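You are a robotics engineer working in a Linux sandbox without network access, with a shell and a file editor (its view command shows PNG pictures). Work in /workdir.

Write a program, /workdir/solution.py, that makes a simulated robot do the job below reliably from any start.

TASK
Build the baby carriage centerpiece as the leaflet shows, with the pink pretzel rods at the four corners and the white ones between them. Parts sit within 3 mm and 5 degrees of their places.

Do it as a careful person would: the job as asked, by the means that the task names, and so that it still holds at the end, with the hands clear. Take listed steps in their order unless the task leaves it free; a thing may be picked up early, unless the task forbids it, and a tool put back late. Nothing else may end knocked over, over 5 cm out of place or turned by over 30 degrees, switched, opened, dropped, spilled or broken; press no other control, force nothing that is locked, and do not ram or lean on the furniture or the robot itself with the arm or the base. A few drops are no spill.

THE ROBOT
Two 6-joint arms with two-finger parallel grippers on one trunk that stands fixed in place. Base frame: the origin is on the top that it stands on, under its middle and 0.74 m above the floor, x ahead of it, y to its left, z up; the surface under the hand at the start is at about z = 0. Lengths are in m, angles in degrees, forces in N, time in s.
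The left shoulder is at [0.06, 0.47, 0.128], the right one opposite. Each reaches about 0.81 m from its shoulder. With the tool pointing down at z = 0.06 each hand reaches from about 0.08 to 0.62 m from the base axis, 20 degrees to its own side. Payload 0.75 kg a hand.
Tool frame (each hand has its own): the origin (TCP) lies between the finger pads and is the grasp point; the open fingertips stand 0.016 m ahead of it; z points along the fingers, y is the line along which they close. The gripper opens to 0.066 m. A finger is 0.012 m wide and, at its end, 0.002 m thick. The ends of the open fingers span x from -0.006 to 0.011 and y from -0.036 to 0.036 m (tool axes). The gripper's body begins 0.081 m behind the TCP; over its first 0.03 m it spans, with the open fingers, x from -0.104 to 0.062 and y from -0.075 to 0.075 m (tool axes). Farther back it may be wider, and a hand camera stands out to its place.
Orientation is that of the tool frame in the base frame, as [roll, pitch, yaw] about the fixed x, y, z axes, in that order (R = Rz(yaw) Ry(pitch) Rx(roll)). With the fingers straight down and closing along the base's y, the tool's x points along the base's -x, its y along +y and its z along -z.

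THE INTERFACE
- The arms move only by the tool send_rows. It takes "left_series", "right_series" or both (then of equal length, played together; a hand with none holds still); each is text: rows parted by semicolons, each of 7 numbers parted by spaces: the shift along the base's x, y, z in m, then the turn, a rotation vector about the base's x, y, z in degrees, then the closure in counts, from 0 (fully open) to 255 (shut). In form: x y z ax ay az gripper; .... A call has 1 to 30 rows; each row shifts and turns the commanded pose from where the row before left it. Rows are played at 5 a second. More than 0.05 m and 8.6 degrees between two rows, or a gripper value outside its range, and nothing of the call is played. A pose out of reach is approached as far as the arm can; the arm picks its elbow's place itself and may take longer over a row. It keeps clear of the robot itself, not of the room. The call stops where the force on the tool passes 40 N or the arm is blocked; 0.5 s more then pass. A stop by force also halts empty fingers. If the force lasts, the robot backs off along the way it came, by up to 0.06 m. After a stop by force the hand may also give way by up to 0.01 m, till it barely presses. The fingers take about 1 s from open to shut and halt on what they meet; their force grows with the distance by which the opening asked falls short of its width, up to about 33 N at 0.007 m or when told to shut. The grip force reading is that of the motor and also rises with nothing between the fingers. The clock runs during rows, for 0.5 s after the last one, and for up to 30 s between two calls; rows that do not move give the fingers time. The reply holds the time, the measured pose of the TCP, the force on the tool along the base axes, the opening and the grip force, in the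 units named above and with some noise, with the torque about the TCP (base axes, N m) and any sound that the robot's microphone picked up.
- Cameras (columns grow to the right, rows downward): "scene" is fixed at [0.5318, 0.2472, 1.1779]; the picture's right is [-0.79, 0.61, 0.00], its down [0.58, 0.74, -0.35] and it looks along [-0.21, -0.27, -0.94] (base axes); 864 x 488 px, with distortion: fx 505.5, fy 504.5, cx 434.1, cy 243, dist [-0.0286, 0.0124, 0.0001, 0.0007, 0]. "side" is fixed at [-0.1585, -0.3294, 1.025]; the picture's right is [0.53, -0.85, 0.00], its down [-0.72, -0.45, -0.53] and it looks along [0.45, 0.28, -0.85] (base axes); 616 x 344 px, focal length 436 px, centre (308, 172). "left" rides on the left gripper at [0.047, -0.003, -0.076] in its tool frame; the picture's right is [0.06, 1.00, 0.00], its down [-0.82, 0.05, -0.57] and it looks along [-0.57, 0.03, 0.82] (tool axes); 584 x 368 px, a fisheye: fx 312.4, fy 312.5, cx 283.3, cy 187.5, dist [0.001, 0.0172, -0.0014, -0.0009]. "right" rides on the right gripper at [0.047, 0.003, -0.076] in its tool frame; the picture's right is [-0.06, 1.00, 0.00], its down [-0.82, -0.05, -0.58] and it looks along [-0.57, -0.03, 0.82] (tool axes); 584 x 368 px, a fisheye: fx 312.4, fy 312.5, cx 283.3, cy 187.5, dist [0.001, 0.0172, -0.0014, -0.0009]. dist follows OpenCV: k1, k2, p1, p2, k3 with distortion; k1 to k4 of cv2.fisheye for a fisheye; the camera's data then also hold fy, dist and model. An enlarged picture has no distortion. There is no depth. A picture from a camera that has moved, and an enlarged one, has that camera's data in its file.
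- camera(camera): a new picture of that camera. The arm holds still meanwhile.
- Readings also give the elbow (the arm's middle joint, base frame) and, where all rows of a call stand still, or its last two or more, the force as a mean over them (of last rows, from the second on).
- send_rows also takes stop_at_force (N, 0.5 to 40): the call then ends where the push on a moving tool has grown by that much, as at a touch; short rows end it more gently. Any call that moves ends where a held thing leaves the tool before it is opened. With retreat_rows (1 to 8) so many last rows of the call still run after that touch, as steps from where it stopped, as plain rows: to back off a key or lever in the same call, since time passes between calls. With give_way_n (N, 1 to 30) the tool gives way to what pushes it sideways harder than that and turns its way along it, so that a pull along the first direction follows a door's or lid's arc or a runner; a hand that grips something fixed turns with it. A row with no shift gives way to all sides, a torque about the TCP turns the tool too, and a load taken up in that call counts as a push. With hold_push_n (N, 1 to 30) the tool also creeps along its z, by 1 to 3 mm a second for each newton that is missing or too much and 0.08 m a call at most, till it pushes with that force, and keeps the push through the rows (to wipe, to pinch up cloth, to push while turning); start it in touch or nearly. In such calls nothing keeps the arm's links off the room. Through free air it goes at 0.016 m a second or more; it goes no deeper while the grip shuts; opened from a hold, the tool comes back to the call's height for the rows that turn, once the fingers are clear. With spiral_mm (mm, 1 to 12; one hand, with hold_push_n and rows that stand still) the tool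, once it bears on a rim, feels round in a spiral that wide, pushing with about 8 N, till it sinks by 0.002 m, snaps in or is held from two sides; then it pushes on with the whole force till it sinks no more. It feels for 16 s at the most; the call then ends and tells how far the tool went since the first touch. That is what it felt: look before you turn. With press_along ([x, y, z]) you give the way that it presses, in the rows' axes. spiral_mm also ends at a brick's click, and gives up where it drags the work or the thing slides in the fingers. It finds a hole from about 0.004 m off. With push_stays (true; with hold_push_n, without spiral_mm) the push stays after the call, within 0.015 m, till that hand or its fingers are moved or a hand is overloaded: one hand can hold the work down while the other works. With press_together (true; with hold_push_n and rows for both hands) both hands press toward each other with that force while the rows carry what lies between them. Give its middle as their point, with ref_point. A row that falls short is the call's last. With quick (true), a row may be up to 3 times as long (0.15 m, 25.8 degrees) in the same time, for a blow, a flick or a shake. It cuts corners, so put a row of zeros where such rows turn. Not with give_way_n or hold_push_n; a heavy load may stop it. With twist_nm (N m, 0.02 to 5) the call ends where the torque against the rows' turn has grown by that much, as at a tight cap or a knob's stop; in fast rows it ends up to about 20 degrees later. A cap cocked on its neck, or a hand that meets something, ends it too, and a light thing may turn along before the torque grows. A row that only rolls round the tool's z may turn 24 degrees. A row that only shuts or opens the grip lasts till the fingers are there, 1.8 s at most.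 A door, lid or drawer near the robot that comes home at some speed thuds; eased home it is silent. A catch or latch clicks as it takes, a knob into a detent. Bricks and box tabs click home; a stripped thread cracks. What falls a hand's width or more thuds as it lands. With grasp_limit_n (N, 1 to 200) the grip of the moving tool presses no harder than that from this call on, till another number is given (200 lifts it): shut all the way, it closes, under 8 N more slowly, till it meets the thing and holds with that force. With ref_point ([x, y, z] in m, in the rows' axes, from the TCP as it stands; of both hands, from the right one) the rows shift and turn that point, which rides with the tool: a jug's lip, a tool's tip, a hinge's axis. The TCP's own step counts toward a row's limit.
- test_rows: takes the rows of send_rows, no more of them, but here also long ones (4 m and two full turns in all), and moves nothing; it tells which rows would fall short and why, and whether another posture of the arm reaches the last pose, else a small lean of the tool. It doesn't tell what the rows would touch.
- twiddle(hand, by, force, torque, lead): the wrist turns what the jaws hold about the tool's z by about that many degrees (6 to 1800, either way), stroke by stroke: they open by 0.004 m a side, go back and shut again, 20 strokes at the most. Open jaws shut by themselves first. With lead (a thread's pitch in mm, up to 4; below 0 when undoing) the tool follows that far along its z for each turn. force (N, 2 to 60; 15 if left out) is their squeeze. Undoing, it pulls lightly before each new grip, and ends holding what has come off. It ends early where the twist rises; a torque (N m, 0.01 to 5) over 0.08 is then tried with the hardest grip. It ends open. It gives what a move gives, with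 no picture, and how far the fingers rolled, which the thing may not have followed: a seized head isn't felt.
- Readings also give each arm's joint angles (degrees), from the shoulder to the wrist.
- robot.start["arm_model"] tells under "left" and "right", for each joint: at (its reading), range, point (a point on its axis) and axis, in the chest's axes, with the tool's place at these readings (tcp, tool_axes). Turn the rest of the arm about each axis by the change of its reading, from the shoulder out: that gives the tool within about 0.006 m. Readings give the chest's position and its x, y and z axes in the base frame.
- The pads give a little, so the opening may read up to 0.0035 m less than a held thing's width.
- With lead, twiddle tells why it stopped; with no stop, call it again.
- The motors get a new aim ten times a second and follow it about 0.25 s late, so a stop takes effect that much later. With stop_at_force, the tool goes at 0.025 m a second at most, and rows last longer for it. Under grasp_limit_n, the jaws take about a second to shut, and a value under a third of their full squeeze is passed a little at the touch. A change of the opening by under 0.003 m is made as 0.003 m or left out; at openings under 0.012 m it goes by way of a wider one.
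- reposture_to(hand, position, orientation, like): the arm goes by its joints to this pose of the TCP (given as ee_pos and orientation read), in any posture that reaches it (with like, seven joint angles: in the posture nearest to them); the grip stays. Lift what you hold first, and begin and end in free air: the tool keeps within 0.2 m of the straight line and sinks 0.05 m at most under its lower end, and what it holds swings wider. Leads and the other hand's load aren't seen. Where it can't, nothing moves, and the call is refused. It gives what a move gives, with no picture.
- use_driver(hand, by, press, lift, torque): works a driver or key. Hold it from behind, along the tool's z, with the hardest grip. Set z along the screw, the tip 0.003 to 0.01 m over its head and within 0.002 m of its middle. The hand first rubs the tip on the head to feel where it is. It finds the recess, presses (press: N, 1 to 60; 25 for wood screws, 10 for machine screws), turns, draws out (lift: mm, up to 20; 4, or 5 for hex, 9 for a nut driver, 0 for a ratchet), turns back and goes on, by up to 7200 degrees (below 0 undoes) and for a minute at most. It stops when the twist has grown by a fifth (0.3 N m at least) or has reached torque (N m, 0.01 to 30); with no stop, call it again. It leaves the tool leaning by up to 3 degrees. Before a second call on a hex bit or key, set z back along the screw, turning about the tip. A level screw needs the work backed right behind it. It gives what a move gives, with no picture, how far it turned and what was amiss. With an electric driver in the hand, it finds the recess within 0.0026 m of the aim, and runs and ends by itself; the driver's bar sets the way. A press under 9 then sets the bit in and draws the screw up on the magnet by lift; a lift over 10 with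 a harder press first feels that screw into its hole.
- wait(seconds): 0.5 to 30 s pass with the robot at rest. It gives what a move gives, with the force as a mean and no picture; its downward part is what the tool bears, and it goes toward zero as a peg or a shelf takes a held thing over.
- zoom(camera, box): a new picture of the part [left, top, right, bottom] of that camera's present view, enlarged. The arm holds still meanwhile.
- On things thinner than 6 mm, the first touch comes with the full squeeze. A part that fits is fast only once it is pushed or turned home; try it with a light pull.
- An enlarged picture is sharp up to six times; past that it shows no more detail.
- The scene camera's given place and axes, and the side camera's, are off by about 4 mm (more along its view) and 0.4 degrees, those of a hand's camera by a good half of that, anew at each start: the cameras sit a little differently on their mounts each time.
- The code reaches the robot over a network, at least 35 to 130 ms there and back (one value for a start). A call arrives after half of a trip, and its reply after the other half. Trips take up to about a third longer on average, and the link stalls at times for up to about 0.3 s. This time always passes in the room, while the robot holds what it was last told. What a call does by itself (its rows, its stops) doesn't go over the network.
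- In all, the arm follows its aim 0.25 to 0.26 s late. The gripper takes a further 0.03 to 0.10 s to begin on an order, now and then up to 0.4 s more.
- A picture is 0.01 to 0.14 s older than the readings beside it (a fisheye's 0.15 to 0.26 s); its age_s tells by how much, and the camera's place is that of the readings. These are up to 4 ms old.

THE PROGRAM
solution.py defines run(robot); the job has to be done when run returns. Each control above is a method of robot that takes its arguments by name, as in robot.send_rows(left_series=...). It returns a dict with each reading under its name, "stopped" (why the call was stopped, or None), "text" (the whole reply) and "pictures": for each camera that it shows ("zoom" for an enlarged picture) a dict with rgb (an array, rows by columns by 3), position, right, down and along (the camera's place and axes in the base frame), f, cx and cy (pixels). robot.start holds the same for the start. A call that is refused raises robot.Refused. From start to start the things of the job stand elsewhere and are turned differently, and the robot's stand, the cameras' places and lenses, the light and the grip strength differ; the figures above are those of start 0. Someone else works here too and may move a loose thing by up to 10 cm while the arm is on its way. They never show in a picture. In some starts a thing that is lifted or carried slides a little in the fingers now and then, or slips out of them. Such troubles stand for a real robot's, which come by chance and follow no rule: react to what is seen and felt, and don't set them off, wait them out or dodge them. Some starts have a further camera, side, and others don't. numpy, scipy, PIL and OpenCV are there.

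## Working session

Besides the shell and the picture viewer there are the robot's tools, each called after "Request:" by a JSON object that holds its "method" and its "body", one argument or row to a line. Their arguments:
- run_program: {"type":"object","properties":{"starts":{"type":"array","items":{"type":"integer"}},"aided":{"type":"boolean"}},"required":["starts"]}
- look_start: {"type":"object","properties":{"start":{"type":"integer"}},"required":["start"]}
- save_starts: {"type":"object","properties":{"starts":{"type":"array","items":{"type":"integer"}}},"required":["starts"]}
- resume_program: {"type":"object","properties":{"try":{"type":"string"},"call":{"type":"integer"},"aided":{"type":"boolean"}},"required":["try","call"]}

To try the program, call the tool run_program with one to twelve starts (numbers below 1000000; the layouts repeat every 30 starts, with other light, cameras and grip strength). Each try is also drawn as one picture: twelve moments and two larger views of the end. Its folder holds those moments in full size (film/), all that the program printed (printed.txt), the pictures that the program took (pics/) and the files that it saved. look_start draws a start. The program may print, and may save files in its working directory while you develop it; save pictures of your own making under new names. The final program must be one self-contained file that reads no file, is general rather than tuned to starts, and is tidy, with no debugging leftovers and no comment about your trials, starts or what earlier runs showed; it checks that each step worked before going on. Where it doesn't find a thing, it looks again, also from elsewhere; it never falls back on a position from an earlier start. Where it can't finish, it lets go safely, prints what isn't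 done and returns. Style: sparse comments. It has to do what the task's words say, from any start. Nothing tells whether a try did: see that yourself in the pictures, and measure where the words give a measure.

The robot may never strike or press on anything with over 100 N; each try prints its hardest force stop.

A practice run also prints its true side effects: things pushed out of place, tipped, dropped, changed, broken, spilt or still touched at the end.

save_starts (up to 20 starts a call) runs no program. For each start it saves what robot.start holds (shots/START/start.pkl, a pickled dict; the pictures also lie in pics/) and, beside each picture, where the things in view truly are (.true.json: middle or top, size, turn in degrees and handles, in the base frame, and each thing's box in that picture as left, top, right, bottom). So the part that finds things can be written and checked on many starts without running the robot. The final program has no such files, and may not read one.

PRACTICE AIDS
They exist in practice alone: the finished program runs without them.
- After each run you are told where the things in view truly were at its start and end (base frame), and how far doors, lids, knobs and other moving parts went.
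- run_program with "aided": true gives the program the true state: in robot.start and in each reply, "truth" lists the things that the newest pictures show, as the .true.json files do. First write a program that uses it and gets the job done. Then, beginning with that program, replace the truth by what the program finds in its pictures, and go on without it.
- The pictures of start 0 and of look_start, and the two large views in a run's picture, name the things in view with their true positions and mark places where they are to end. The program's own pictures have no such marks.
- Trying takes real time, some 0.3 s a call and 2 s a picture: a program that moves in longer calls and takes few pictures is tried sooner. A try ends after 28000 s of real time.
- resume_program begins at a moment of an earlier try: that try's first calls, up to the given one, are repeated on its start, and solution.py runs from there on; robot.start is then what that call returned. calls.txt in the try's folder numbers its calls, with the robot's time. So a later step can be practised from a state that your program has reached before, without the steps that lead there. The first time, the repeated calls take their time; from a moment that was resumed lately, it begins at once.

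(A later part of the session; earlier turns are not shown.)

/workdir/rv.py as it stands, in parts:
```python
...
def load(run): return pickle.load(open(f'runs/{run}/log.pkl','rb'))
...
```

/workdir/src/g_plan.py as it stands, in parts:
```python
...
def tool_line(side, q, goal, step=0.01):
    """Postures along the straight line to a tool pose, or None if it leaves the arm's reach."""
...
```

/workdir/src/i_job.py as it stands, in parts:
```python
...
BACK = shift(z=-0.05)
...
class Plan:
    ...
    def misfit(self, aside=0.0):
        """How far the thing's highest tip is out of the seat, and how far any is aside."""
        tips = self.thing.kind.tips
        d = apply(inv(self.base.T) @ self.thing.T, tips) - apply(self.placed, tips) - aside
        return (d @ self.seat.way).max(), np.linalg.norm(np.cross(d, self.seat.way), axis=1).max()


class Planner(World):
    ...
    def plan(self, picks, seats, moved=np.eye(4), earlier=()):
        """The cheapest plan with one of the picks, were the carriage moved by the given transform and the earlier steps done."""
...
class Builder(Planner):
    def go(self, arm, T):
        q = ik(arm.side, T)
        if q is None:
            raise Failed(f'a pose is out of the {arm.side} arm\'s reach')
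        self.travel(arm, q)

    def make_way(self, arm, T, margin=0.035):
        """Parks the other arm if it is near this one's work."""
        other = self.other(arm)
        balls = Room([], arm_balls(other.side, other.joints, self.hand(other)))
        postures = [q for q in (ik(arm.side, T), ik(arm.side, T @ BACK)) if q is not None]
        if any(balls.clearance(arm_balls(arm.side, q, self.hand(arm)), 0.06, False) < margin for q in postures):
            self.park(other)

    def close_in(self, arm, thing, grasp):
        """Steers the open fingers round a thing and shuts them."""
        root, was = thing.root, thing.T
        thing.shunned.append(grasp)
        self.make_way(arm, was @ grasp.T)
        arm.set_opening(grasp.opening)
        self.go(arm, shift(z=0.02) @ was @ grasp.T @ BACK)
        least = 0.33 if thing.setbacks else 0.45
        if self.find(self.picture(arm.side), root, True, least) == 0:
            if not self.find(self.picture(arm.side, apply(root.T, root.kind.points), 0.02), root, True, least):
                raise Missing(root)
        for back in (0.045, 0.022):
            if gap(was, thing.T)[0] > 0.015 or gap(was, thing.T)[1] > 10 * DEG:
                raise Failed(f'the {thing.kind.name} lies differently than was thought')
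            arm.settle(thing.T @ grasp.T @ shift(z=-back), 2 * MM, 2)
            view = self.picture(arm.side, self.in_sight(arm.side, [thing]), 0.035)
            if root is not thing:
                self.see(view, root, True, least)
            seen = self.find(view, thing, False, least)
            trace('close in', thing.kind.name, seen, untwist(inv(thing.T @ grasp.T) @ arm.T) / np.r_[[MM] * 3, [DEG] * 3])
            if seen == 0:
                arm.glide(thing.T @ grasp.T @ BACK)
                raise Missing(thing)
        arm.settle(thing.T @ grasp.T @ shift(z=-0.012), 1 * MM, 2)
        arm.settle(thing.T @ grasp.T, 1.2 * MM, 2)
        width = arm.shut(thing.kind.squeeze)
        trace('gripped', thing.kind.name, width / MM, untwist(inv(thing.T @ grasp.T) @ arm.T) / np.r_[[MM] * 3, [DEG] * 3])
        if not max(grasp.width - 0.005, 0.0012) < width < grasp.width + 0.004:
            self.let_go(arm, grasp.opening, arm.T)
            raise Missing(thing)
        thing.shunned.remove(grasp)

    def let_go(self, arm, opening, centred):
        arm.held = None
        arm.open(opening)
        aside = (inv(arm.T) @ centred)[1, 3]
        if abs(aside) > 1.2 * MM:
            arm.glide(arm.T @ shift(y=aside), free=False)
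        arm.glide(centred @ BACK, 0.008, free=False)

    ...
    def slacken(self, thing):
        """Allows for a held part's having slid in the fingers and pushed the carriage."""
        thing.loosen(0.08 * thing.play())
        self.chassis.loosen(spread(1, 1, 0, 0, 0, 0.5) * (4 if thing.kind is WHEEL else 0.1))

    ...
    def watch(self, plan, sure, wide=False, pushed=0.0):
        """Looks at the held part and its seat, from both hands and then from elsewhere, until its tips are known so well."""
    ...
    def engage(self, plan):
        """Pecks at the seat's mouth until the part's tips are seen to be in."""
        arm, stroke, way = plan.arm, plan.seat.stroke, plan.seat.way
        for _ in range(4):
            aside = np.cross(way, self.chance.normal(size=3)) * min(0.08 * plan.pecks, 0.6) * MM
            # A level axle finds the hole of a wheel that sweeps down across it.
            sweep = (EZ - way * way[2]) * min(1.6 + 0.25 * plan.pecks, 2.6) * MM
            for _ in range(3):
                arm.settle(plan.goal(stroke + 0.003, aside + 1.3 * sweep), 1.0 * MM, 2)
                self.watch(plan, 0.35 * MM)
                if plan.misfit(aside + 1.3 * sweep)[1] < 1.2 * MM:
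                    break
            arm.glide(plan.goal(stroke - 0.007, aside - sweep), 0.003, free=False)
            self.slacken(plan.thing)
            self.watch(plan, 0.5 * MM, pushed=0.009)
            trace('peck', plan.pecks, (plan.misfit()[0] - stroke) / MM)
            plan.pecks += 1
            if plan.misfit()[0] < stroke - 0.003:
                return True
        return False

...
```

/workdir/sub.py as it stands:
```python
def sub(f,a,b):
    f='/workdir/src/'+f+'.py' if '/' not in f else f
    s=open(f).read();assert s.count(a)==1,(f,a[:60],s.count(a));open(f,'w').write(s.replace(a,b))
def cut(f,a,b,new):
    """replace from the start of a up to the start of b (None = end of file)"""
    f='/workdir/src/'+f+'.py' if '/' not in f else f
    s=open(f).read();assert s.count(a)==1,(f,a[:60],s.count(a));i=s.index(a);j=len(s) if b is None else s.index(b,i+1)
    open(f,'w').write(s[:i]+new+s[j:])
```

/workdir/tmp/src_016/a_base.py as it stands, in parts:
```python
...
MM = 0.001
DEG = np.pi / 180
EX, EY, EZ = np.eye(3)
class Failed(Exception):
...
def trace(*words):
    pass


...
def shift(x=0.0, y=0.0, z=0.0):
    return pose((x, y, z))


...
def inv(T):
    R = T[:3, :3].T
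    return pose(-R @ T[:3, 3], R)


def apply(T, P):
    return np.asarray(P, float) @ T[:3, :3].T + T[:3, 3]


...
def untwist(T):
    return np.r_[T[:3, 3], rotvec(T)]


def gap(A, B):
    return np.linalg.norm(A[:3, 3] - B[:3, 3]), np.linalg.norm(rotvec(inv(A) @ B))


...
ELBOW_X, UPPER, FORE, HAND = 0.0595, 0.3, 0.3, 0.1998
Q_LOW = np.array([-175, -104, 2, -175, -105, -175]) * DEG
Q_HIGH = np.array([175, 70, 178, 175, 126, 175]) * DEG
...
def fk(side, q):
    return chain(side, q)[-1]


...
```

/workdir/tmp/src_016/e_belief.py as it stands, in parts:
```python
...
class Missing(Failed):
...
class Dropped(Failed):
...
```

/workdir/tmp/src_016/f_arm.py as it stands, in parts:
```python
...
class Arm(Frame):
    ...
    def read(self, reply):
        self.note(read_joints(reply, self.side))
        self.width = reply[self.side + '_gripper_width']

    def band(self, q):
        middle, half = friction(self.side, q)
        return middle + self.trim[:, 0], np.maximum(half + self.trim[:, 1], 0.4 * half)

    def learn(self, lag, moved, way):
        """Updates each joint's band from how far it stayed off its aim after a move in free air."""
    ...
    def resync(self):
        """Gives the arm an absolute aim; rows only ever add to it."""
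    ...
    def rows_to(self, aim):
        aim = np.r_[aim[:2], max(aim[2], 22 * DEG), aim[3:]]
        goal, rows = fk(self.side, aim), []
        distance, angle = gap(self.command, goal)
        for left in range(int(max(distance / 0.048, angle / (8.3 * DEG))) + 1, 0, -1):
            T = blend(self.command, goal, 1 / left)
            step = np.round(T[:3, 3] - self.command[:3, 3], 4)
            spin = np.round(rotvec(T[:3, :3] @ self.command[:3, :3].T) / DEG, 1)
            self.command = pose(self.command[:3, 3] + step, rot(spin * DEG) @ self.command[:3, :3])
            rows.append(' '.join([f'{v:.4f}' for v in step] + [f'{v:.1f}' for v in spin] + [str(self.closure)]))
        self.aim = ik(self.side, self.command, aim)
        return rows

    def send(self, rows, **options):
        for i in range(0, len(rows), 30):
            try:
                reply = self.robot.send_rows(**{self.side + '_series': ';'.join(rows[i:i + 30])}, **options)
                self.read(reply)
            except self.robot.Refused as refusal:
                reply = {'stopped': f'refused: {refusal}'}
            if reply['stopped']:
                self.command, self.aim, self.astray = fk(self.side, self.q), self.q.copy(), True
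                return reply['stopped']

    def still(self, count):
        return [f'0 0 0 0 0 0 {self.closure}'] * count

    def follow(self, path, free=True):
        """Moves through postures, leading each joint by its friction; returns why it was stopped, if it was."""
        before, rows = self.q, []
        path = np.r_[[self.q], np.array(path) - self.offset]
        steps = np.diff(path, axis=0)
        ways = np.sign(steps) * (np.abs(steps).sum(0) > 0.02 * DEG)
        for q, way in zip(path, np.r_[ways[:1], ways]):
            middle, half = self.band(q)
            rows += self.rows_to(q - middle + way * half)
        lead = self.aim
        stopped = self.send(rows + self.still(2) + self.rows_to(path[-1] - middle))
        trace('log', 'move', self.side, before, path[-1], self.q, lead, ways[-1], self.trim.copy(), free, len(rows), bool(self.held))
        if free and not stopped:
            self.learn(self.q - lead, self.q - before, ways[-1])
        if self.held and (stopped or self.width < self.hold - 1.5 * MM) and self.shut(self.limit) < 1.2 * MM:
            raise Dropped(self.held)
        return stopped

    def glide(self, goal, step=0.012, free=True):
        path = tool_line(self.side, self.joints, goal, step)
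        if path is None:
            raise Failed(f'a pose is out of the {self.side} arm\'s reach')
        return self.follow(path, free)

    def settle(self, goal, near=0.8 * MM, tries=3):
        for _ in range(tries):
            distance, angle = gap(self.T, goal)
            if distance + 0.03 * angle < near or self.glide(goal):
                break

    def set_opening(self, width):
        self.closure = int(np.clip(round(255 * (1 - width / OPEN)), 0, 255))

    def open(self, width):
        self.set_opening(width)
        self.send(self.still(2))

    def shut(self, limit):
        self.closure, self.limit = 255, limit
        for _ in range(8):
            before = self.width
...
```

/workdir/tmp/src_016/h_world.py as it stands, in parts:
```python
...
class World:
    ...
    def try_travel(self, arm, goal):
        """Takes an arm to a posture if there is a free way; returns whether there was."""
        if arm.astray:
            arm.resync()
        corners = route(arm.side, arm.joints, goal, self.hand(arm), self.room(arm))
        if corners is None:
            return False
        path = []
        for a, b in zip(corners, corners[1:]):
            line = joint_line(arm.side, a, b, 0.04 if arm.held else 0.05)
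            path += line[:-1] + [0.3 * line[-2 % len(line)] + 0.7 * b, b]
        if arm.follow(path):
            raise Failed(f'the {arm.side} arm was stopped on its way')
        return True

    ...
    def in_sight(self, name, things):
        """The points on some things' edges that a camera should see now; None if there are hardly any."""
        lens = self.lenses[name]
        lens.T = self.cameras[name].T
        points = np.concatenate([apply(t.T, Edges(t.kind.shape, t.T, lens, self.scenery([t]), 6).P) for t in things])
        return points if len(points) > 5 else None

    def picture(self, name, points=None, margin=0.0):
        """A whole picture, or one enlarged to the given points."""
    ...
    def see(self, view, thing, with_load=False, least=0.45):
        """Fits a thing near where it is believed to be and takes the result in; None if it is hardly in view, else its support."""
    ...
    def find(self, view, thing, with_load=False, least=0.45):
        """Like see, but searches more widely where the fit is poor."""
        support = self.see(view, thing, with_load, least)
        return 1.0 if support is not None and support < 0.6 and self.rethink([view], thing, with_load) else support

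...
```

```bash
cd /workdir; cat tmp/t20.py; for r in 016_start18 016_start13 016_start35; do echo $r; ./py tmp/t20.py $r | cut -c1-190 | head -48; done
```

```text
from rv import *
import re
for run in sys.argv[1:]:
    L=load(run);print(run)
    fits=[e for e in L if e[0]=='fit']
    tr=open(f'runs/{run}/trace.txt').read().splitlines()
    cur=None;prev=None
    for l in tr:
        w=l.split()
        if len(w)>3 and w[2]=='plan':
            cur=w[3]=='wheel'
            if cur:
                seat=np.array([float(x) for x in re.search(r'\[(.*?)\]',l).group(1).split()]);print(' ',l)
        if cur and len(w)>2 and w[2]=='watch':
            n=int(w[0]); f=[e[2] for e in fits if e[1]<=n and e[2]['kind']=='wheel'][-1]
            # next fit has the posterior
            g=[e[2] for e in fits if e[1]>n][0]
            C=[T for k,T in f['things'] if k=='chassis'][0].astype(float)
            d=(inv(C)@f['T'])[:3,3]/MM-seat
            ax=(inv(C)@f['T'])[:3,1];ax=ax*np.sign(ax[1])
            cams=[(e[2]['cam'],e[2]['kind'][:2],round(e[2]['support'],2)) for e in fits if n-2<e[1]<=n]
            eye=[unit(apply(inv(C),e[2]['camT'][:3,3])-seat*MM) for e in fits if n-2<e[1]<=n and e[2]['kind']=='wheel']
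            prev=(n,d,ax,eye,C)
        if cur and len(w)>2 and w[2]=='peck':
            print('    ',last[0],'before',last[1],'after',prev[1],'axis',prev[2][[0,2]]/DEG,'eyes',*prev[3],'C tilt',prev[4][2,:2]/DEG,'OK' if float(w[4])<-2.5 else '')
        if cur and len(w)>2 and w[2]=='watch':
            last=globals().get('cur_w'); cur_w=prev
016_start18
016_start18
  303 472s plan wheel left 0.65 [56. 56. 30.] tilt 45.0
     329 before [ 0.49 26.12  2.  ] after [-0.89 20.33  0.44] axis [-0.91 -0.02] eyes [-0.82  0.09  0.56] [0.02 0.47 0.88] C tilt [-0.03 -0.07] 
     336 before [ 0.78 25.21  3.  ] after [-0.88 20.54  0.3 ] axis [-0.51 -0.03] eyes [-0.82  0.08  0.56] [0.02 0.47 0.88] C tilt [-0.03 -0.09] 
     343 before [-0.39 26.97  2.16] after [-1.41 21.12 -0.04] axis [-1.65 -0.02] eyes [-0.82  0.08  0.56] [0.01 0.47 0.88] C tilt [-0.03 -0.1 ] 
     350 before [ 0.17 26.99  3.61] after [-1.09 20.61  0.26] axis [-0.95 -0.03] eyes [-0.82  0.07  0.56] [0.02 0.47 0.88] C tilt [-0.01 -0.12] 
     370 before [-0.72 25.53  4.24] after [-0.66 19.93  0.97] axis [-1.43 -0.26] eyes [-0.82  0.06  0.57] [0.02 0.46 0.89] C tilt [ 0.02 -0.14] 
     376 before [-0.52 25.09  4.04] after [-1.14 20.46  0.32] axis [-1.42 -0.35] eyes [-0.82  0.06  0.57] [0.02 0.47 0.88] C tilt [ 0.03 -0.15] 
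     382 before [ 0.08 25.68  3.17] after [-0.74 19.78  0.59] axis [-1.26 -0.41] eyes [-0.82  0.05  0.57] [0.02 0.47 0.89] C tilt [ 0.04 -0.16] 
     389 before [ 0.49 27.08  2.77] after [-0.41 20.97 -0.35] axis [-1.72 -0.32] eyes [-0.82  0.05  0.57] [0.01 0.47 0.88] C tilt [ 0.05 -0.16] 
     401 before [-0.28 25.65  1.97] after [-1.37 21.04 -0.12] axis [-1.49 -0.39] eyes [-0.82  0.04  0.57] [0.01 0.48 0.88] C tilt [ 0.08 -0.16] 
     408 before [ 0.94 25.95  3.03] after [-0.23 19.35  0.87] axis [-1.13 -0.67] eyes [-0.82  0.03  0.57] [0.02 0.46 0.89] C tilt [ 0.09 -0.16] OK
     414 before [-0.71 25.71  2.36] after [-1.73 21.28 -0.3 ] axis [-2.29 -0.31] eyes [-0.82  0.02  0.57] [0.01 0.48 0.88] C tilt [ 0.1  -0.15] 
     421 before [ 0.09 25.64  4.1 ] after [-0.23 17.3   0.41] axis [-0.42 -0.12] eyes [-0.82  0.02  0.57] [0.03 0.44 0.9 ] C tilt [ 0.12 -0.15] OK
  430 612s plan wheel left 0.79 [-56.  56.  30.] tilt 45.0
     455 before [ 0.07 25.93  1.68] after [-0.45 16.15  0.44] axis [-0.18 -0.48] eyes [-0.81 -0.1   0.58] [0.03 0.44 0.9 ] C tilt [ 0.12 -0.15] OK
  521 785s plan wheel left 1.24 [ 56. -56.  30.] tilt 35.0
     548 before [  0.21 -25.56   1.32] after [ -0.   -20.96   1.15] axis [2.04 0.08] eyes [-0.   -0.92  0.39] C tilt [-0.01 -0.08] 
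     553 before [  0.77 -25.37   1.74] after [  0.2  -16.49   0.93] axis [0.92 0.09] eyes [ 0.01 -0.92  0.4 ] C tilt [-0.01 -0.06] OK
  564 886s plan wheel left 1.04 [-56. -56.  30.] tilt 45.0
     590 before [  0.45 -25.83   2.17] after [  1.01 -20.29   0.18] axis [-1.72  0.45] eyes [ 0.82 -0.11  0.57] [-0.01 -0.48  0.88] C tilt [0.01 0.04] 
     597 before [  0.24 -25.25   3.08] after [  1.03 -20.68  -0.3 ] axis [-1.55  0.1 ] eyes [ 0.82 -0.11  0.56] [-0.02 -0.48  0.88] C tilt [0.02 0.06] 
     603 before [  0.81 -26.36   2.84] after [  0.73 -20.4    0.22] axis [-1.51  0.37] eyes [ 0.82 -0.11  0.56] [-0.02 -0.47  0.88] C tilt [0.02 0.07] 
     610 before [  0.07 -25.83   3.3 ] after [  0.73 -20.01   0.4 ] axis [-1.54  0.36] eyes [ 0.82 -0.1   0.56] [-0.02 -0.47  0.88] C tilt [0.01 0.06] 
     623 before [  0.52 -24.61   4.14] after [  1.19 -20.24   0.2 ] axis [-1.31  0.68] eyes [ 0.83 -0.09  0.56] [-0.02 -0.48  0.88] C tilt [0.04 0.06] 
     630 before [  0.48 -24.45   4.01] after [  0.82 -20.39  -0.61] axis [-1.22  0.29] eyes [ 0.83 -0.09  0.56] [-0.02 -0.47  0.88] C tilt [0.04 0.06] 
     636 before [  1.37 -25.63   4.09] after [  1.31 -20.35   0.81] axis [-2.48  0.56] eyes [ 0.83 -0.08  0.56] [-0.02 -0.47  0.88] C tilt [0.06 0.04] 
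     643 before [ -0.31 -26.19   2.54] after [  0.23 -21.71  -1.57] axis [-1.02  0.27] eyes [ 0.83 -0.07  0.56] [-0.03 -0.48  0.87] C tilt [0.07 0.05] 
     657 before [ -1.5  -26.32   4.22] after [ -0.06 -15.21   1.02] axis [0.19 0.75] eyes [ 0.83 -0.07  0.55] [-0.04 -0.43  0.9 ] C tilt [0.11 0.05] OK
016_start13
016_start13
  298 478s plan wheel left 0.67 [ 56. -56.  30.] tilt 45.0
     327 before [ -0.06 -25.35   2.51] after [  0.04 -19.33   2.  ] axis [1.89 0.36] eyes [0.81 0.18 0.56] [-0.03 -0.46  0.89] C tilt [0.04 0.16] OK
  335 553s plan wheel left 1.06 [-56. -56.  30.] tilt 45.0
     361 before [ -0.81 -24.57   2.57] after [  0.45 -14.18   1.73] axis [0.03 0.27] eyes [ 0.8  -0.11  0.6 ] [-0.02 -0.42  0.91] C tilt [0.06 0.2 ] OK
  403 702s plan wheel left 0.79 [-56.  56.  30.] tilt 45.0
     426 before [ 0.23 24.37  2.74] after [ 0.41 15.84  0.15] axis [ 0.26 -0.1 ] eyes [-0.94  0.04  0.34] [0.02 0.43 0.9 ] C tilt [0.04 0.02] OK
  435 762s plan wheel left 2.58 [56. 56. 30.] tilt 55.0
     460 before [-0.26 25.59  1.18] after [-0.95 19.91 -0.71] axis [-2.41 -1.15] eyes [-0.81  0.02  0.59] [-0.06  0.99  0.13] C tilt [ 0.03 -0.06] 
     470 before [-0.1  25.62  1.75] after [-0.99 22.5  -1.09] axis [-3.07  0.81] eyes [-0.81  0.01  0.59] [-0.05  0.99  0.15] [-0.81  0.01  0.59] [-0.05  0.99  0.15] C tilt [ 0.02 -0.07] 
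     476 before [-0.33 25.17  2.45] after [-1.04 16.7  -0.13] axis [-1.02 -1.08] eyes [-0.81  0.01  0.58] [0.   0.99 0.13] C tilt [ 0.04 -0.08] OK
  518 916s plan wheel left 2.36 [56. 56. 30.] tilt 53.41
     541 before [ 0.   24.63  1.35] after [-0.38 21.91  0.53] axis [ 0.17 -0.67] eyes [-0.78  0.28  0.56] [0.01 0.99 0.13] C tilt [0.07 0.05] 
     547 before [-0.18 25.76  1.7 ] after [-0.51 21.8   0.48] axis [ 0.07 -2.14] eyes [-0.78  0.28  0.56] [-0.01  0.99  0.13] C tilt [0.08 0.05] 
     553 before [ 0.58 25.64  2.62] after [-1.07 22.16  0.2 ] axis [-2.22 -1.32] eyes [-0.78  0.27  0.56] [-0.04  0.99  0.14] C tilt [0.08 0.05] 
     563 before [-0.25 26.4   2.64] after [-0.48 22.63 -0.26] axis [-2.34 -0.78] eyes [-0.79  0.26  0.56] [-0.04  0.99  0.14] C tilt [0.1  0.06] 
     586 before [ 1.42 26.62  1.78] after [-0.94 21.66  0.24] axis [-1.91 -1.2 ] eyes [-0.94 -0.05  0.35] [-0.05  0.99  0.15] C tilt [0.1  0.09] 
     592 before [ 0.29 25.09  3.08] after [-0.81 19.29  0.78] axis [-1.39 -1.09] eyes [-0.93 -0.06  0.35] [-0.04  0.99  0.16] C tilt [0.1 0.1] OK
     611 before [-0.38 25.07  2.4 ] after [-0.59 21.54  0.23] axis [-1.76 -0.89] eyes [-0.93  0.08  0.35] [-0.03  0.99  0.15] C tilt [0.1  0.08] 
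     618 before [ 1.92 26.22  3.24] after [-0.42 21.42  0.37] axis [-1.28 -0.54] eyes [-0.94  0.07  0.35] [-0.02  0.99  0.16] C tilt [0.1  0.09] 
     625 before [-1.03 25.36  3.63] after [-0.72 15.81  0.65] axis [ 0.59 -0.5 ] eyes [-0.94  0.07  0.35] [0.   0.99 0.17] C tilt [0.1  0.09] OK
016_start35
016_start35
  276 443s plan wheel left 0.67 [ 56. -56.  30.] tilt 45.0
     303 before [ -0.64 -26.64   2.27] after [  0.07 -20.99   1.03] axis [ 1.95 -0.13] eyes [0.81 0.16 0.56] [-0.05 -0.48  0.88] C tilt [0.01 0.03] 
     310 before [ -0.92 -26.53   2.22] after [ -0.1  -21.07   0.21] axis [1.59 0.17] eyes [0.82 0.13 0.56] [-0.05 -0.49  0.87] C tilt [0.03 0.03] 
     318 before [ -0.07 -26.29   2.71] after [  0.26 -20.76   0.6 ] axis [ 1.39 -0.04] eyes [0.82 0.11 0.56] [-0.04 -0.48  0.88] C tilt [0.03 0.03] 
     329 before [  0.54 -25.89   3.69] after [  0.1  -21.33  -0.08] axis [ 1.4 -0.1] eyes [0.82 0.09 0.56] [-0.05 -0.48  0.87] C tilt [0.03 0.03] 
     344 before [ -0.27 -25.82   3.51] after [ -0.02 -21.33  -0.14] axis [ 1.49 -0.01] eyes [0.82 0.06 0.57] [-0.05 -0.48  0.87] C tilt [0.03 0.03] 
     351 before [ -0.55 -26.27   3.63] after [ -0.36 -21.4   -0.16] axis [ 1.54 -0.22] eyes [0.82 0.04 0.57] [-0.06 -0.48  0.87] C tilt [0.03 0.03] 
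     357 before [ -1.04 -26.96   3.58] after [ -0.31 -20.96  -0.01] axis [ 1.69 -0.21] eyes [0.82 0.02 0.57] [-0.05 -0.48  0.88] C tilt [0.03 0.04] 
     367 before [ -1.23 -26.47   2.94] after [ -0.24 -21.32  -0.51] axis [ 1.61 -0.23] eyes [ 0.82 -0.    0.57] [-0.05 -0.49  0.87] C tilt [0.03 0.04] 
     383 before [ -0.71 -26.04   4.32] after [ -0.17 -20.68  -0.15] axis [ 1.6  -0.23] eyes [ 0.82 -0.03  0.57] [-0.05 -0.48  0.88] C tilt [0.03 0.05] 
     390 before [ -0.74 -25.88   4.57] after [  0.36 -20.     0.46] axis [1.11 0.04] eyes [ 0.82 -0.04  0.57] [-0.04 -0.48  0.88] C tilt [0.03 0.05] 
     399 before [ -2.04 -25.94   2.78] after [ -0.13 -21.21  -0.59] axis [ 0.71 -0.01] eyes [ 0.82 -0.05  0.58] [-0.04 -0.49  0.87] C tilt [0.03 0.05] 
     410 before [ -0.19 -26.47   4.1 ] after [ -0.24 -20.6    0.02] axis [ 1.1  -0.18] eyes [ 0.81 -0.07  0.58] [-0.05 -0.48  0.88] C tilt [0.03 0.05] 
     425 before [ -1.01 -39.83   2.4 ] after [ -1.02 -39.9    2.54] axis [ 1.21 -0.32] eyes [-0.06 -0.59  0.81] C tilt [0.03 0.06] 
     430 before [ -1.05 -39.96   2.77] after [ -1.06 -40.04   2.92] axis [ 1.28 -0.33] eyes [-0.06 -0.59  0.81] C tilt [0.03 0.06] 
     441 before [ -1.11 -40.22   3.53] after [ -1.2  -40.28   3.67] axis [ 1.47 -0.34] eyes [-0.06 -0.59  0.81] C tilt [0.03 0.06] 
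     447 before [ -1.02 -40.05   3.55] after [ -1.03 -40.15   3.79] axis [ 1.34 -0.39] eyes [-0.06 -0.58  0.81] C tilt [0.03 0.06] 
  449 679s plan wheel left 0.62 [-56. -56.  30.] tilt 45.4
     469 before [113.72 -59.8   13.95] after [ 73.01 -46.06   6.29] axis [ 1.24 -0.5 ] eyes [ 0.82 -0.06  0.57] [ 0.48 -0.53  0.7 ] C tilt [0.03 0.06] 
     485 before [115.06 -59.03  20.24] after [ 75.14 -46.91  -0.2 ] axis [ 1.17 -0.57] eyes [ 0.82 -0.06  0.57] [ 0.51 -0.55  0.66] C tilt [0.04 0.06] 
     501 before [ 92.94 -52.26   6.45] after [ 79.93 -48.6   -0.66] axis [ 1.46 -0.62] eyes [ 0.82 -0.06  0.57] [ 0.54 -0.54  0.64] C tilt [0.03 0.06] 
     517 before [ 90.66 -51.42  -0.43] after [ 83.49 -49.55  -0.79] axis [ 1.64 -0.86] eyes [ 0.82 -0.06  0.57] [ 0.56 -0.54  0.63] C tilt [0.03 0.06] 
     539 before [ 91.61 -49.72  -0.54] after [ 86.14 -49.57  -0.71] axis [ 1.96 -0.87] eyes [ 0.82 -0.06  0.57] [ 0.57 -0.54  0.62] C tilt [0.03 0.06] 
     555 before [ 91.08 -48.21  -0.42] after [ 86.94 -49.75  -0.66] axis [ 2.3  -0.76] eyes [ 0.82 -0.06  0.57] [ 0.58 -0.54  0.61] C tilt [0.03 0.06] 
     571 before [ 91.01 -48.52  -0.31] after [ 86.37 -50.72  -0.71] axis [ 2.46 -0.77] eyes [ 0.82 -0.06  0.57] [ 0.57 -0.55  0.61] C tilt [0.04 0.06] 
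     587 before [ 89.14 -50.18  -0.67] after [ 87.02 -50.59  -0.8 ] axis [ 2.59 -0.78] eyes [ 0.82 -0.06  0.57] [ 0.58 -0.55  0.6 ] C tilt [0.03 0.05] 
     609 before [ 90.91 -50.18  -0.22] after [ 83.57 -52.43   0.28] axis [-0.09 -0.33] eyes [ 0.82 -0.06  0.57] [ 0.61 -0.59  0.53] [ 0.82 -0.06  0.57] [ 0.61 -0.59  0.53] C tilt [0.03 0.06]
     626 before [ 91.82 -51.66   0.36] after [ 90.16 -51.76   0.16] axis [ 0.46 -0.06] eyes [ 0.82 -0.06  0.57] [ 0.64 -0.57  0.51] C tilt [0.03 0.05] 
     642 before [ 94.8  -51.44   0.48] after [ 88.59 -53.01   0.19] axis [1.3  0.04] eyes [ 0.82 -0.06  0.57] [ 0.63 -0.59  0.51] C tilt [0.03 0.05] 
     658 before [ 94.36 -52.78   0.83] after [ 93.59 -52.2    0.24] axis [1.65 0.23] eyes [ 0.82 -0.06  0.57] [ 0.65 -0.57  0.5 ] C tilt [0.03 0.06] 
     681 before [ 98.98 -51.88   0.94] after [ 93.72 -52.18   0.07] axis [2.36 0.61] eyes [ 0.43 -0.5   0.75] [ 0.64 -0.58  0.5 ] C tilt [0.02 0.07] 
     697 before [101.67 -52.1    1.43] after [ 96.81 -52.36   0.38] axis [2.6  0.72] eyes [ 0.43 -0.49  0.75] [ 0.65 -0.57  0.5 ] C tilt [0.02 0.07] 
  722 904s plan wheel left 3.41 [-56. -56.  30.] tilt 45.74
     744 before [ -5.14 -23.26   0.57] after [ -1.55 -21.39   0.45] axis [-3.44  4.43] eyes [ 0.82 -0.02  0.57] [-0.06 -0.6   0.8 ] C tilt [-0.08  0.1 ] 
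     759 before [ -5.25 -23.8    2.37] after [ -1.78 -22.8    1.3 ] axis [-3.85  2.11] eyes [0.83 0.   0.56] [-0.06 -0.56  0.83] C tilt [-0.23  0.15] 
  798 1025s plan wheel left 0.63 [ 56. -56.  30.] tilt 52.24
  801 1035s plan wheel left 0.67 [ 56. -56.  30.] tilt 45.0
     838 before [ -2.88 -30.37   2.  ] after [ -5.   -24.16   1.17] axis [2.48 0.34] eyes [ 0.81 -0.01  0.59] [-0.1  -0.49  0.87] C tilt [-0.21 -0.07] 
     853 before [ -2.64 -29.43   9.62] after [ -6.17 -23.74   1.45] axis [2.38 0.27] eyes [ 0.79 -0.13  0.59] [-0.11 -0.49  0.87] C tilt [-0.03 -0.23] 
     868 before [ -0.9  -28.2    1.58] after [ -0.07 -18.78   0.44] axis [1.85 0.5 ] eyes [ 0.78 -0.19  0.59] [-0.05 -0.46  0.89] C tilt [-0.02 -0.24] OK
  878 1152s plan wheel left 0.67 [-56. -56.  30.] tilt 45.0
     916 before [ -2.08 -29.1   -0.84] after [ -0.07 -13.95   0.99] axis [-0.77  0.51] eyes [ 0.77 -0.29  0.57] [-0.04 -0.43  0.9 ] C tilt [-0.01 -0.22] OK
  995 1372s plan wheel right 0.7 [-56.  56.  30.] tilt 69.3
  1012 1420s plan wheel right 0.81 [-56.  56.  30.] tilt 90.0
  1027 1456s plan wheel right 0.83 [-56.  56.  30.] tilt 73.33
  1042 1492s plan wheel right 0.88 [-56.  56.  30.] tilt 69.3
  1058 1528s plan wheel right 1.67 [-56.  56.  30.] tilt 106.67
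```

```bash
cd /workdir; cp -r src tmp/src_pre20
./py - <<'E'
from dev import *
s=pickle.load(open('shots/0/start.pkl','rb'))
for j in s['arm_model']['right']['joints'] if 'joints' in s['arm_model']['right'] else s['arm_model']['right'].items(): print(str(j)[:200])
E
sed -n 1,400p src/b_vision.py | grep -n "class \|def " ; sed -n '/^class Fit/,$p' src/b_vision.py
```

```text
('at', [36.76, -7.29, 0.0, 78.6, 0.07, 109.07, 36.55])
('range', [[-175.0, 175.0], [-104.0, 70.0], [0.0, 0.0], [2.0, 178.0], [-175.0, 175.0], [-105.0, 126.0], [-175.0, 175.0]])
('point', [[0.06, -0.47, -0.048], [0.06, -0.47, 0.0], [0.06, -0.47, 0.0], [0.0768, -0.4574, 0.3052], [0.2286, -0.344, 0.3692], [0.3045, -0.2874, 0.4013], [0.3039, -0.2877, 0.2965]])
('axis', [[0.0, 0.0, 1.0], [-0.5985, 0.8011, 0.0], [0.0, 0.0, 0.0], [-0.5985, 0.8011, 0.0], [0.7589, 0.5669, 0.3204], [-0.5988, 0.8009, 0.0011], [-0.006, -0.0031, -1.0]])
('slides', [False, False, False, False, False, False, False])
('tcp', [0.3034, -0.288, 0.2015])
('tool_axes', [[-1.0, -0.0034, 0.0052], [-0.0034, 1.0, -0.0031], [-0.0052, -0.0031, -1.0]])
8:class View:
11:    def __init__(self, pic):
22:    def pixels(self, P):
36:    def inside(self, uv, margin=0):
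40:    def glare(self):
44:    def slope(self, blur):
53:def fisheye_gain(r2, dist):
59:def sample(image, uv):
73:class Shape:
76:    def __init__(self):
79:    def prism(self, corners, z0, z1, paint, T=np.eye(4), weight=1.0, creases=True):
92:    def box(self, x, y, z, paint, T=np.eye(4), weight=1.0):
95:    def frustum(self, low, high, paint, weight=1.0):
105:    def ring(self, centre, axis, r, weight=1.0):
113:    def tube(self, a, b, r, paint, weight=1.0, rings=(1, 1), r_end=None):
123:    def hole(self, centre, axis, r, weight=1.0):
128:    def add(self, other, T=np.eye(4), weight=1.0):
137:    def corners(self):
145:    def bounds(self):
150:    def cast(self, eye, D):
154:        def near(centre, radius):
159:        def take(rows, hit, t, n, p):
191:    def edge_points(self, eye, pitch):
212:def cast_all(things, eye, D):
227:class Edges:
230:    def __init__(self, shape, T, view, others=(), step=5.0):
251:    def place(self, T):
260:    def blur(self, cov):
264:    def strength(self, uv, blur, normal=None):
272:    def peaks(self, reach, blur):
284:def contrast_table():
300:class Fit:
303:    def __init__(self, shape, T, views, cov, others=(), reach=2 * MM, mean=None):
338:def spread(*sigmas):
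343:def shift_search(shape, T, view, reach, others=(), count=1):
class Fit:
    """A shape's pose, refined on the edges in some views; cov is that of the mean pose, in the shape's frame."""

    def __init__(self, shape, T, views, cov, others=(), reach=2 * MM, mean=None):
        self.T, mean = T, T if mean is None else mean
        prior = np.linalg.inv(cov)
        self.support, self.count = 0.0, 0
        for stage, part in enumerate((1.0, 0.45, 0.2, 0.0, 0.0)):
            if stage in (0, 2, 4):
                self.edges = [e for e in (Edges(shape, self.T, v, others) for v in views) if len(e.P) > 3]
            if not self.edges:
                return
            found = []
            for e in self.edges:
                e.place(self.T)
                scale = e.view.f / np.median(e.depth)
                px = np.clip(max(part * reach, 0.5 * MM) * scale, 2.5, 40)
                found.append((*e.peaks(px * 1.3, 1.0 if px < 12 else 2.0), np.full(len(e.P), px), e.view.f / e.depth))
            offset, merit, px, scale = (np.concatenate(x) for x in zip(*found))
            J, weight = (np.concatenate([getattr(e, k) for e in self.edges]) for k in ('J', 'weight'))
            x, drift = np.zeros(6), untwist(inv(mean) @ self.T)
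            for width in (0.6, 0.45, 0.35, 0.28, 0.28):
                sigma = (px * width)[:, None]
                vote = merit * np.exp(-0.5 * ((offset - (J @ x)[:, None]) / sigma) ** 2)
                total = vote.sum(1)
                trust, seen = weight * total / (total + 0.25), (vote * offset).sum(1) / (total + 1e-9)
                w = trust / (sigma[:, 0] ** 2 * 4)
                x = np.linalg.solve(J.T @ (J * w[:, None]) + prior, J.T @ (w * seen) - prior @ drift)
            self.T = self.T @ twist(x)
        hit = (merit * np.exp(-0.5 * ((offset - (J @ x)[:, None]) / np.maximum(1.2, 0.2 * MM * scale[:, None])) ** 2)).max(1)
        weight = weight * (1 - 0.75 * np.concatenate([sample(e.view.glare, e.uv) for e in self.edges]))
        self.count, self.support = len(J), float(hit @ weight / weight.sum())
        # Neighbouring points share their errors, so all of them count as a few dozen only.
        w = trust / (0.4 ** 2 + (0.00012 * scale) ** 2) * 30 / (trust.sum() + 120)
        self.info = J.T @ (J * w[:, None])
        self.pull = J.T @ (w * (seen + J @ drift))


def spread(*sigmas):
    """Covariance from three sigmas in mm and three in degrees."""
    return np.diag((np.array(sigmas, float) * np.r_[[MM] * 3, [DEG] * 3]) ** 2)


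def shift_search(shape, T, view, reach, others=(), count=1):
    """The poses, turned about the camera by up to reach pixels, at which most edges are found, with their scores."""
    e = Edges(shape, T, view, others, step=9.0)
    if len(e.P) < 8:
        return []
    stride = max(1.5, reach / 16)
    grid = np.arange(-reach, reach + 0.1, stride)
    d = np.stack(np.meshgrid(grid, grid), -1).reshape(-1, 2)
    rows = np.linspace(0, len(e.P) - 1, min(len(e.P), 300)).astype(int)
    e.paint, normal = e.paint[:, rows], e.normal[rows]
    g = e.strength(e.uv[rows, None] + d[None], float(np.clip(round(stride * 0.7), 1, 4)), normal) ** 2
    score = (e.weight[rows] @ (g / (g + 2))).reshape(len(grid), -1) / (e.weight[rows].sum() + 5)
    tops = np.flatnonzero(score == ndimage.maximum_filter(score, 3))
    centre, eye = apply(T, e.P.mean(0)), view.T[:3, 3]
    axes = view.T[:3, :2].T
    rate = np.stack([view.pixels(centre + np.cross(a, centre - eye) * 1e-4)[0] - view.pixels(centre)[0] for a in axes], 1) / 1e-4
    best = tops[np.argsort(-score.flat[tops])[:count]]
    return [(score.flat[k], pose(eye, rot(np.linalg.solve(rate, d[k]) @ axes)) @ pose(-eye) @ T) for k in best]
```

```bash
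cd /workdir; cat > tmp/t53.py <<'E'
import glob,re,numpy as np
R=[]
for f in sorted(glob.glob('runs/01[56]_start*/trace.txt')):
    for l in open(f):
        m=re.match(r'(\d+) \d+s gripped (\D+) ([\d.]+) \[(.*?)\]',l)
        if m:
            v=np.array(m.group(4).split(),float);R.append((np.linalg.norm(v[:3]).round(1),f[5:-10],m.group(1),m.group(2),m.group(3),v[:3]))
R.sort(key=lambda r:-r[0]);print(len(R),np.percentile([r[0] for r in R],[50,90,95]))
for r in R[:14]: print(*r)
E
./py tmp/t53.py
```

```text
276 [0.8  2.05 8.3 ]
442.2 016_start18 1045 handle 0.0 [  -3.45 -150.24 -415.93]
265.5 016_start18 937 handle 0.0 [  67.3   -40.22 -253.68]
256.8 016_start18 966 handle 0.0 [ 106.04    2.08 -233.88]
251.1 016_start18 1100 white rod 0.0 [-246.93  -22.04  -39.92]
240.7 016_start18 993 handle 0.0 [  75.05  -34.77 -226.02]
231.2 016_start18 1067 handle 0.0 [  59.14  -81.48 -208.1 ]
44.0 016_start13 1397 sign 0.0 [  6.63 -18.44 -39.45]
17.2 016_start13 735 handle 0.0 [ -0.16   1.97 -17.09]
12.5 016_start13 841 white rod 13.6 [  1.24  -2.43 -12.2 ]
11.7 016_start13 756 handle 0.0 [  0.24   0.71 -11.68]
9.2 016_start13 959 white rod 13.6 [-1.7   4.26 -7.93]
9.1 016_start13 1285 pink rod 13.9 [ 5.09 -6.68 -3.57]
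8.6 016_start13 986 white rod 13.6 [ 2.55 -3.65 -7.34]
8.3 016_start13 1245 pink rod 13.9 [ 4.07 -5.67 -4.41]
```

```bash
cd /workdir; cat > tmp/e1.py <<'E'
from sub import *
sub('a_base',"Q_LOW = np.array([-175, -104, 2, -175, -105, -175]) * DEG","Q_LOW = np.array([-175, -104, 21, -175, -105, -175]) * DEG")
sub('f_arm',"        aim = np.r_[aim[:2], max(aim[2], 22 * DEG), aim[3:]]\n","        aim = np.clip(aim, Q_LOW + 1.5 * DEG, Q_HIGH - 1.5 * DEG)\n")
cut('f_arm',"    def send(self","    def still(",'''    def send(self, rows, **options):
        for i in range(0, len(rows), 30):
            with suppress(self.robot.Refused):
                reply = self.robot.send_rows(**{self.side + '_series': ';'.join(rows[i:i + 30])}, **options)
                self.read(reply)
                if not reply['stopped'] and 'out of reach' not in reply['text']:
                    continue
            self.astray = True
            return

''')
cut('f_arm',"    def follow(self","    def set_opening(",'''    def follow(self, path, free=True):
        """Moves through postures, leading each joint by its friction; returns whether it was stopped or fell short."""
        if self.astray:
            self.resync()
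        before, rows = self.q, []
        path = np.r_[[self.q], np.array(path) - self.offset]
        steps = np.diff(path, axis=0)
        ways = np.sign(steps) * (np.abs(steps).sum(0) > 0.02 * DEG)
        for q, way in zip(path, np.r_[ways[:1], ways]):
            middle, half = self.band(q)
            rows += self.rows_to(q - middle + way * half)
        lead = self.aim
        self.send(rows + self.still(2) + self.rows_to(path[-1] - middle))
        self.astray |= free and gap(fk(self.side, self.q), fk(self.side, path[-1]))[0] > 0.025
        trace('log', 'move', self.side, before, path[-1], self.q, lead, ways[-1], self.trim.copy(), free, len(rows), bool(self.held))
        if free and not self.astray:
            self.learn(self.q - lead, self.q - before, ways[-1])
        if self.held and (self.astray or self.width < self.hold - 1.5 * MM) and self.shut(self.limit) < 1.2 * MM:
            raise Dropped(self.held)
        return self.astray

    def glide(self, *goals, step=0.012, free=True):
        """Moves along straight lines through some tool poses."""
        path = [self.joints]
        for goal in goals:
            line = tool_line(self.side, path[-1], goal, step)
            if line is None:
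                raise Failed(f'a pose is out of the {self.side} arm\\'s reach')
            path += line
        return self.follow(path[1:], free)

    def settle(self, goal, near):
        for _ in range(2):
            distance, angle = gap(self.T, goal)
            if distance + 0.03 * angle < near or self.glide(goal):
                break
        if gap(self.T, goal)[0] > near + 5 * MM:
            raise Failed(f'the {self.side} arm is held up')

''')
sub('h_world',"""        if arm.astray:
            arm.resync()
        corners""","""        corners""")
import re
s=open('src/i_job.py').read()
s=re.sub(r"(arm\.settle\(.*MM), 2\)",r"\1)",s)
s=re.sub(r"(arm\.glide\(.*), (0\.00\d), free=False\)",r"\1, step=\2, free=False)",s)
open('src/i_job.py','w').write(s)
cut('i_job',"    def close_in(self","    def let_go(",'''    def close_in(self, arm, thing, grasp):
        """Steers the open fingers round a thing and shuts them."""
        root, was = thing.root, thing.T
        thing.shunned.append(grasp)
        self.make_way(arm, was @ grasp.T)
        arm.set_opening(grasp.opening)
        self.go(arm, shift(z=0.02) @ was @ grasp.T @ BACK)
        least = 0.33 if thing.setbacks else 0.45
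        if self.find(self.picture(arm.side), root, True, least) == 0:
            if not self.find(self.picture(arm.side, apply(root.T, root.kind.points), 0.02), root, True, least):
                raise Missing(root)
        try:
            for back in (0.045, 0.022):
                if gap(was, thing.T)[0] > 0.015 or gap(was, thing.T)[1] > 10 * DEG:
                    raise Failed(f'the {thing.kind.name} lies differently than was thought')
                arm.settle(thing.T @ grasp.T @ shift(z=-back), 2 * MM)
                view = self.picture(arm.side, self.in_sight(arm.side, [thing]), 0.035)
                if root is not thing:
                    self.see(view, root, True, least)
                seen = self.find(view, thing, False, least)
                trace('close in', thing.kind.name, seen, untwist(inv(thing.T @ grasp.T) @ arm.T) / np.r_[[MM] * 3, [DEG] * 3])
                if seen == 0:
                    raise Missing(thing)
            arm.settle(thing.T @ grasp.T @ shift(z=-0.012), 1 * MM)
            arm.settle(thing.T @ grasp.T, 1.2 * MM)
        except Failed:
            left = 0.05 + (inv(was @ grasp.T) @ arm.T)[2, 3]
            if left > 0.01:
                arm.glide(arm.T @ shift(z=-left))
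            raise
        width = arm.shut(thing.kind.squeeze)
        trace('gripped', thing.kind.name, width / MM, untwist(inv(thing.T @ grasp.T) @ arm.T) / np.r_[[MM] * 3, [DEG] * 3])
        if not max(grasp.width - 0.005, 0.0012) < width < grasp.width + 0.004:
            self.let_go(arm, grasp.opening, arm.T)
            raise Missing(thing)
        thing.shunned.remove(grasp)

''')
cut('i_job',"            # A level axle finds","            self.slacken(plan.thing)\n            self.watch(plan, 0.5 * MM, pushed=0.009)",'''            # A level axle finds the hole of a wheel that bears on its tip and sweeps down across it.
            level = EZ - way * way[2]
            above = aside + level * 2.5 * MM
            for _ in range(3):
                arm.settle(plan.goal(stroke + 0.003, above), 1.0 * MM)
                self.watch(plan, 0.35 * MM)
                if plan.misfit(above)[1] < 1.2 * MM:
                    break
            sweep = [plan.goal(stroke - 0.0015, above), plan.goal(stroke - 0.01, aside - level * 1.5 * MM)]
            arm.glide(*(sweep if level.any() else [plan.goal(stroke - 0.007, aside)]), step=0.003, free=False)
''')
E
./py tmp/e1.py; grep -n "settle(\|glide(\|\.send(\|\.follow(" src/*.py
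```

```text
src/f_arm.py:145:        self.send(rows + self.still(2) + self.rows_to(path[-1] - middle))
src/f_arm.py:154:    def glide(self, *goals, step=0.012, free=True):
src/f_arm.py:162:        return self.follow(path[1:], free)
src/f_arm.py:164:    def settle(self, goal, near):
src/f_arm.py:167:            if distance + 0.03 * angle < near or self.glide(goal):
src/f_arm.py:177:        self.send(self.still(2))
src/f_arm.py:183:            self.send(self.still(3), grasp_limit_n=limit)
src/h_world.py:63:        if arm.follow(path):
src/i_job.py:270:                arm.settle(thing.T @ grasp.T @ shift(z=-back), 2 * MM)
src/i_job.py:278:            arm.settle(thing.T @ grasp.T @ shift(z=-0.012), 1 * MM)
src/i_job.py:279:            arm.settle(thing.T @ grasp.T, 1.2 * MM)
src/i_job.py:283:                arm.glide(arm.T @ shift(z=-left))
src/i_job.py:297:            arm.glide(arm.T @ shift(y=aside), free=False)
src/i_job.py:298:        arm.glide(centred @ BACK, step=0.008, free=False)
src/i_job.py:311:        arm.glide(pose(away) @ arm.T, step=0.006, free=False)
src/i_job.py:320:        arm.settle(shift(z=0.012) @ T @ inv(thing.local), 2 * MM)
src/i_job.py:321:        arm.glide(shift(z=-0.001) @ T @ inv(thing.local), step=0.004, free=False)
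src/i_job.py:426:                arm.settle(plan.goal(stroke + 0.003, above), 1.0 * MM)
src/i_job.py:431:            arm.glide(*(sweep if level.any() else [plan.goal(stroke - 0.007, aside)]), step=0.003, free=False)
src/i_job.py:443:            plan.arm.glide(plan.goal(-0.0015), step=0.004, free=False)
src/i_job.py:466:                    arm.settle(plan.goal(seat.stroke + 0.008), 1.5 * MM)
src/i_job.py:483:            plan.arm.glide(pose(plan.base.T[:3, :3] @ plan.seat.way * left) @ plan.arm.T, step=0.004, free=False)
src/i_job.py:531:            arm.follow(path, free=False)
```

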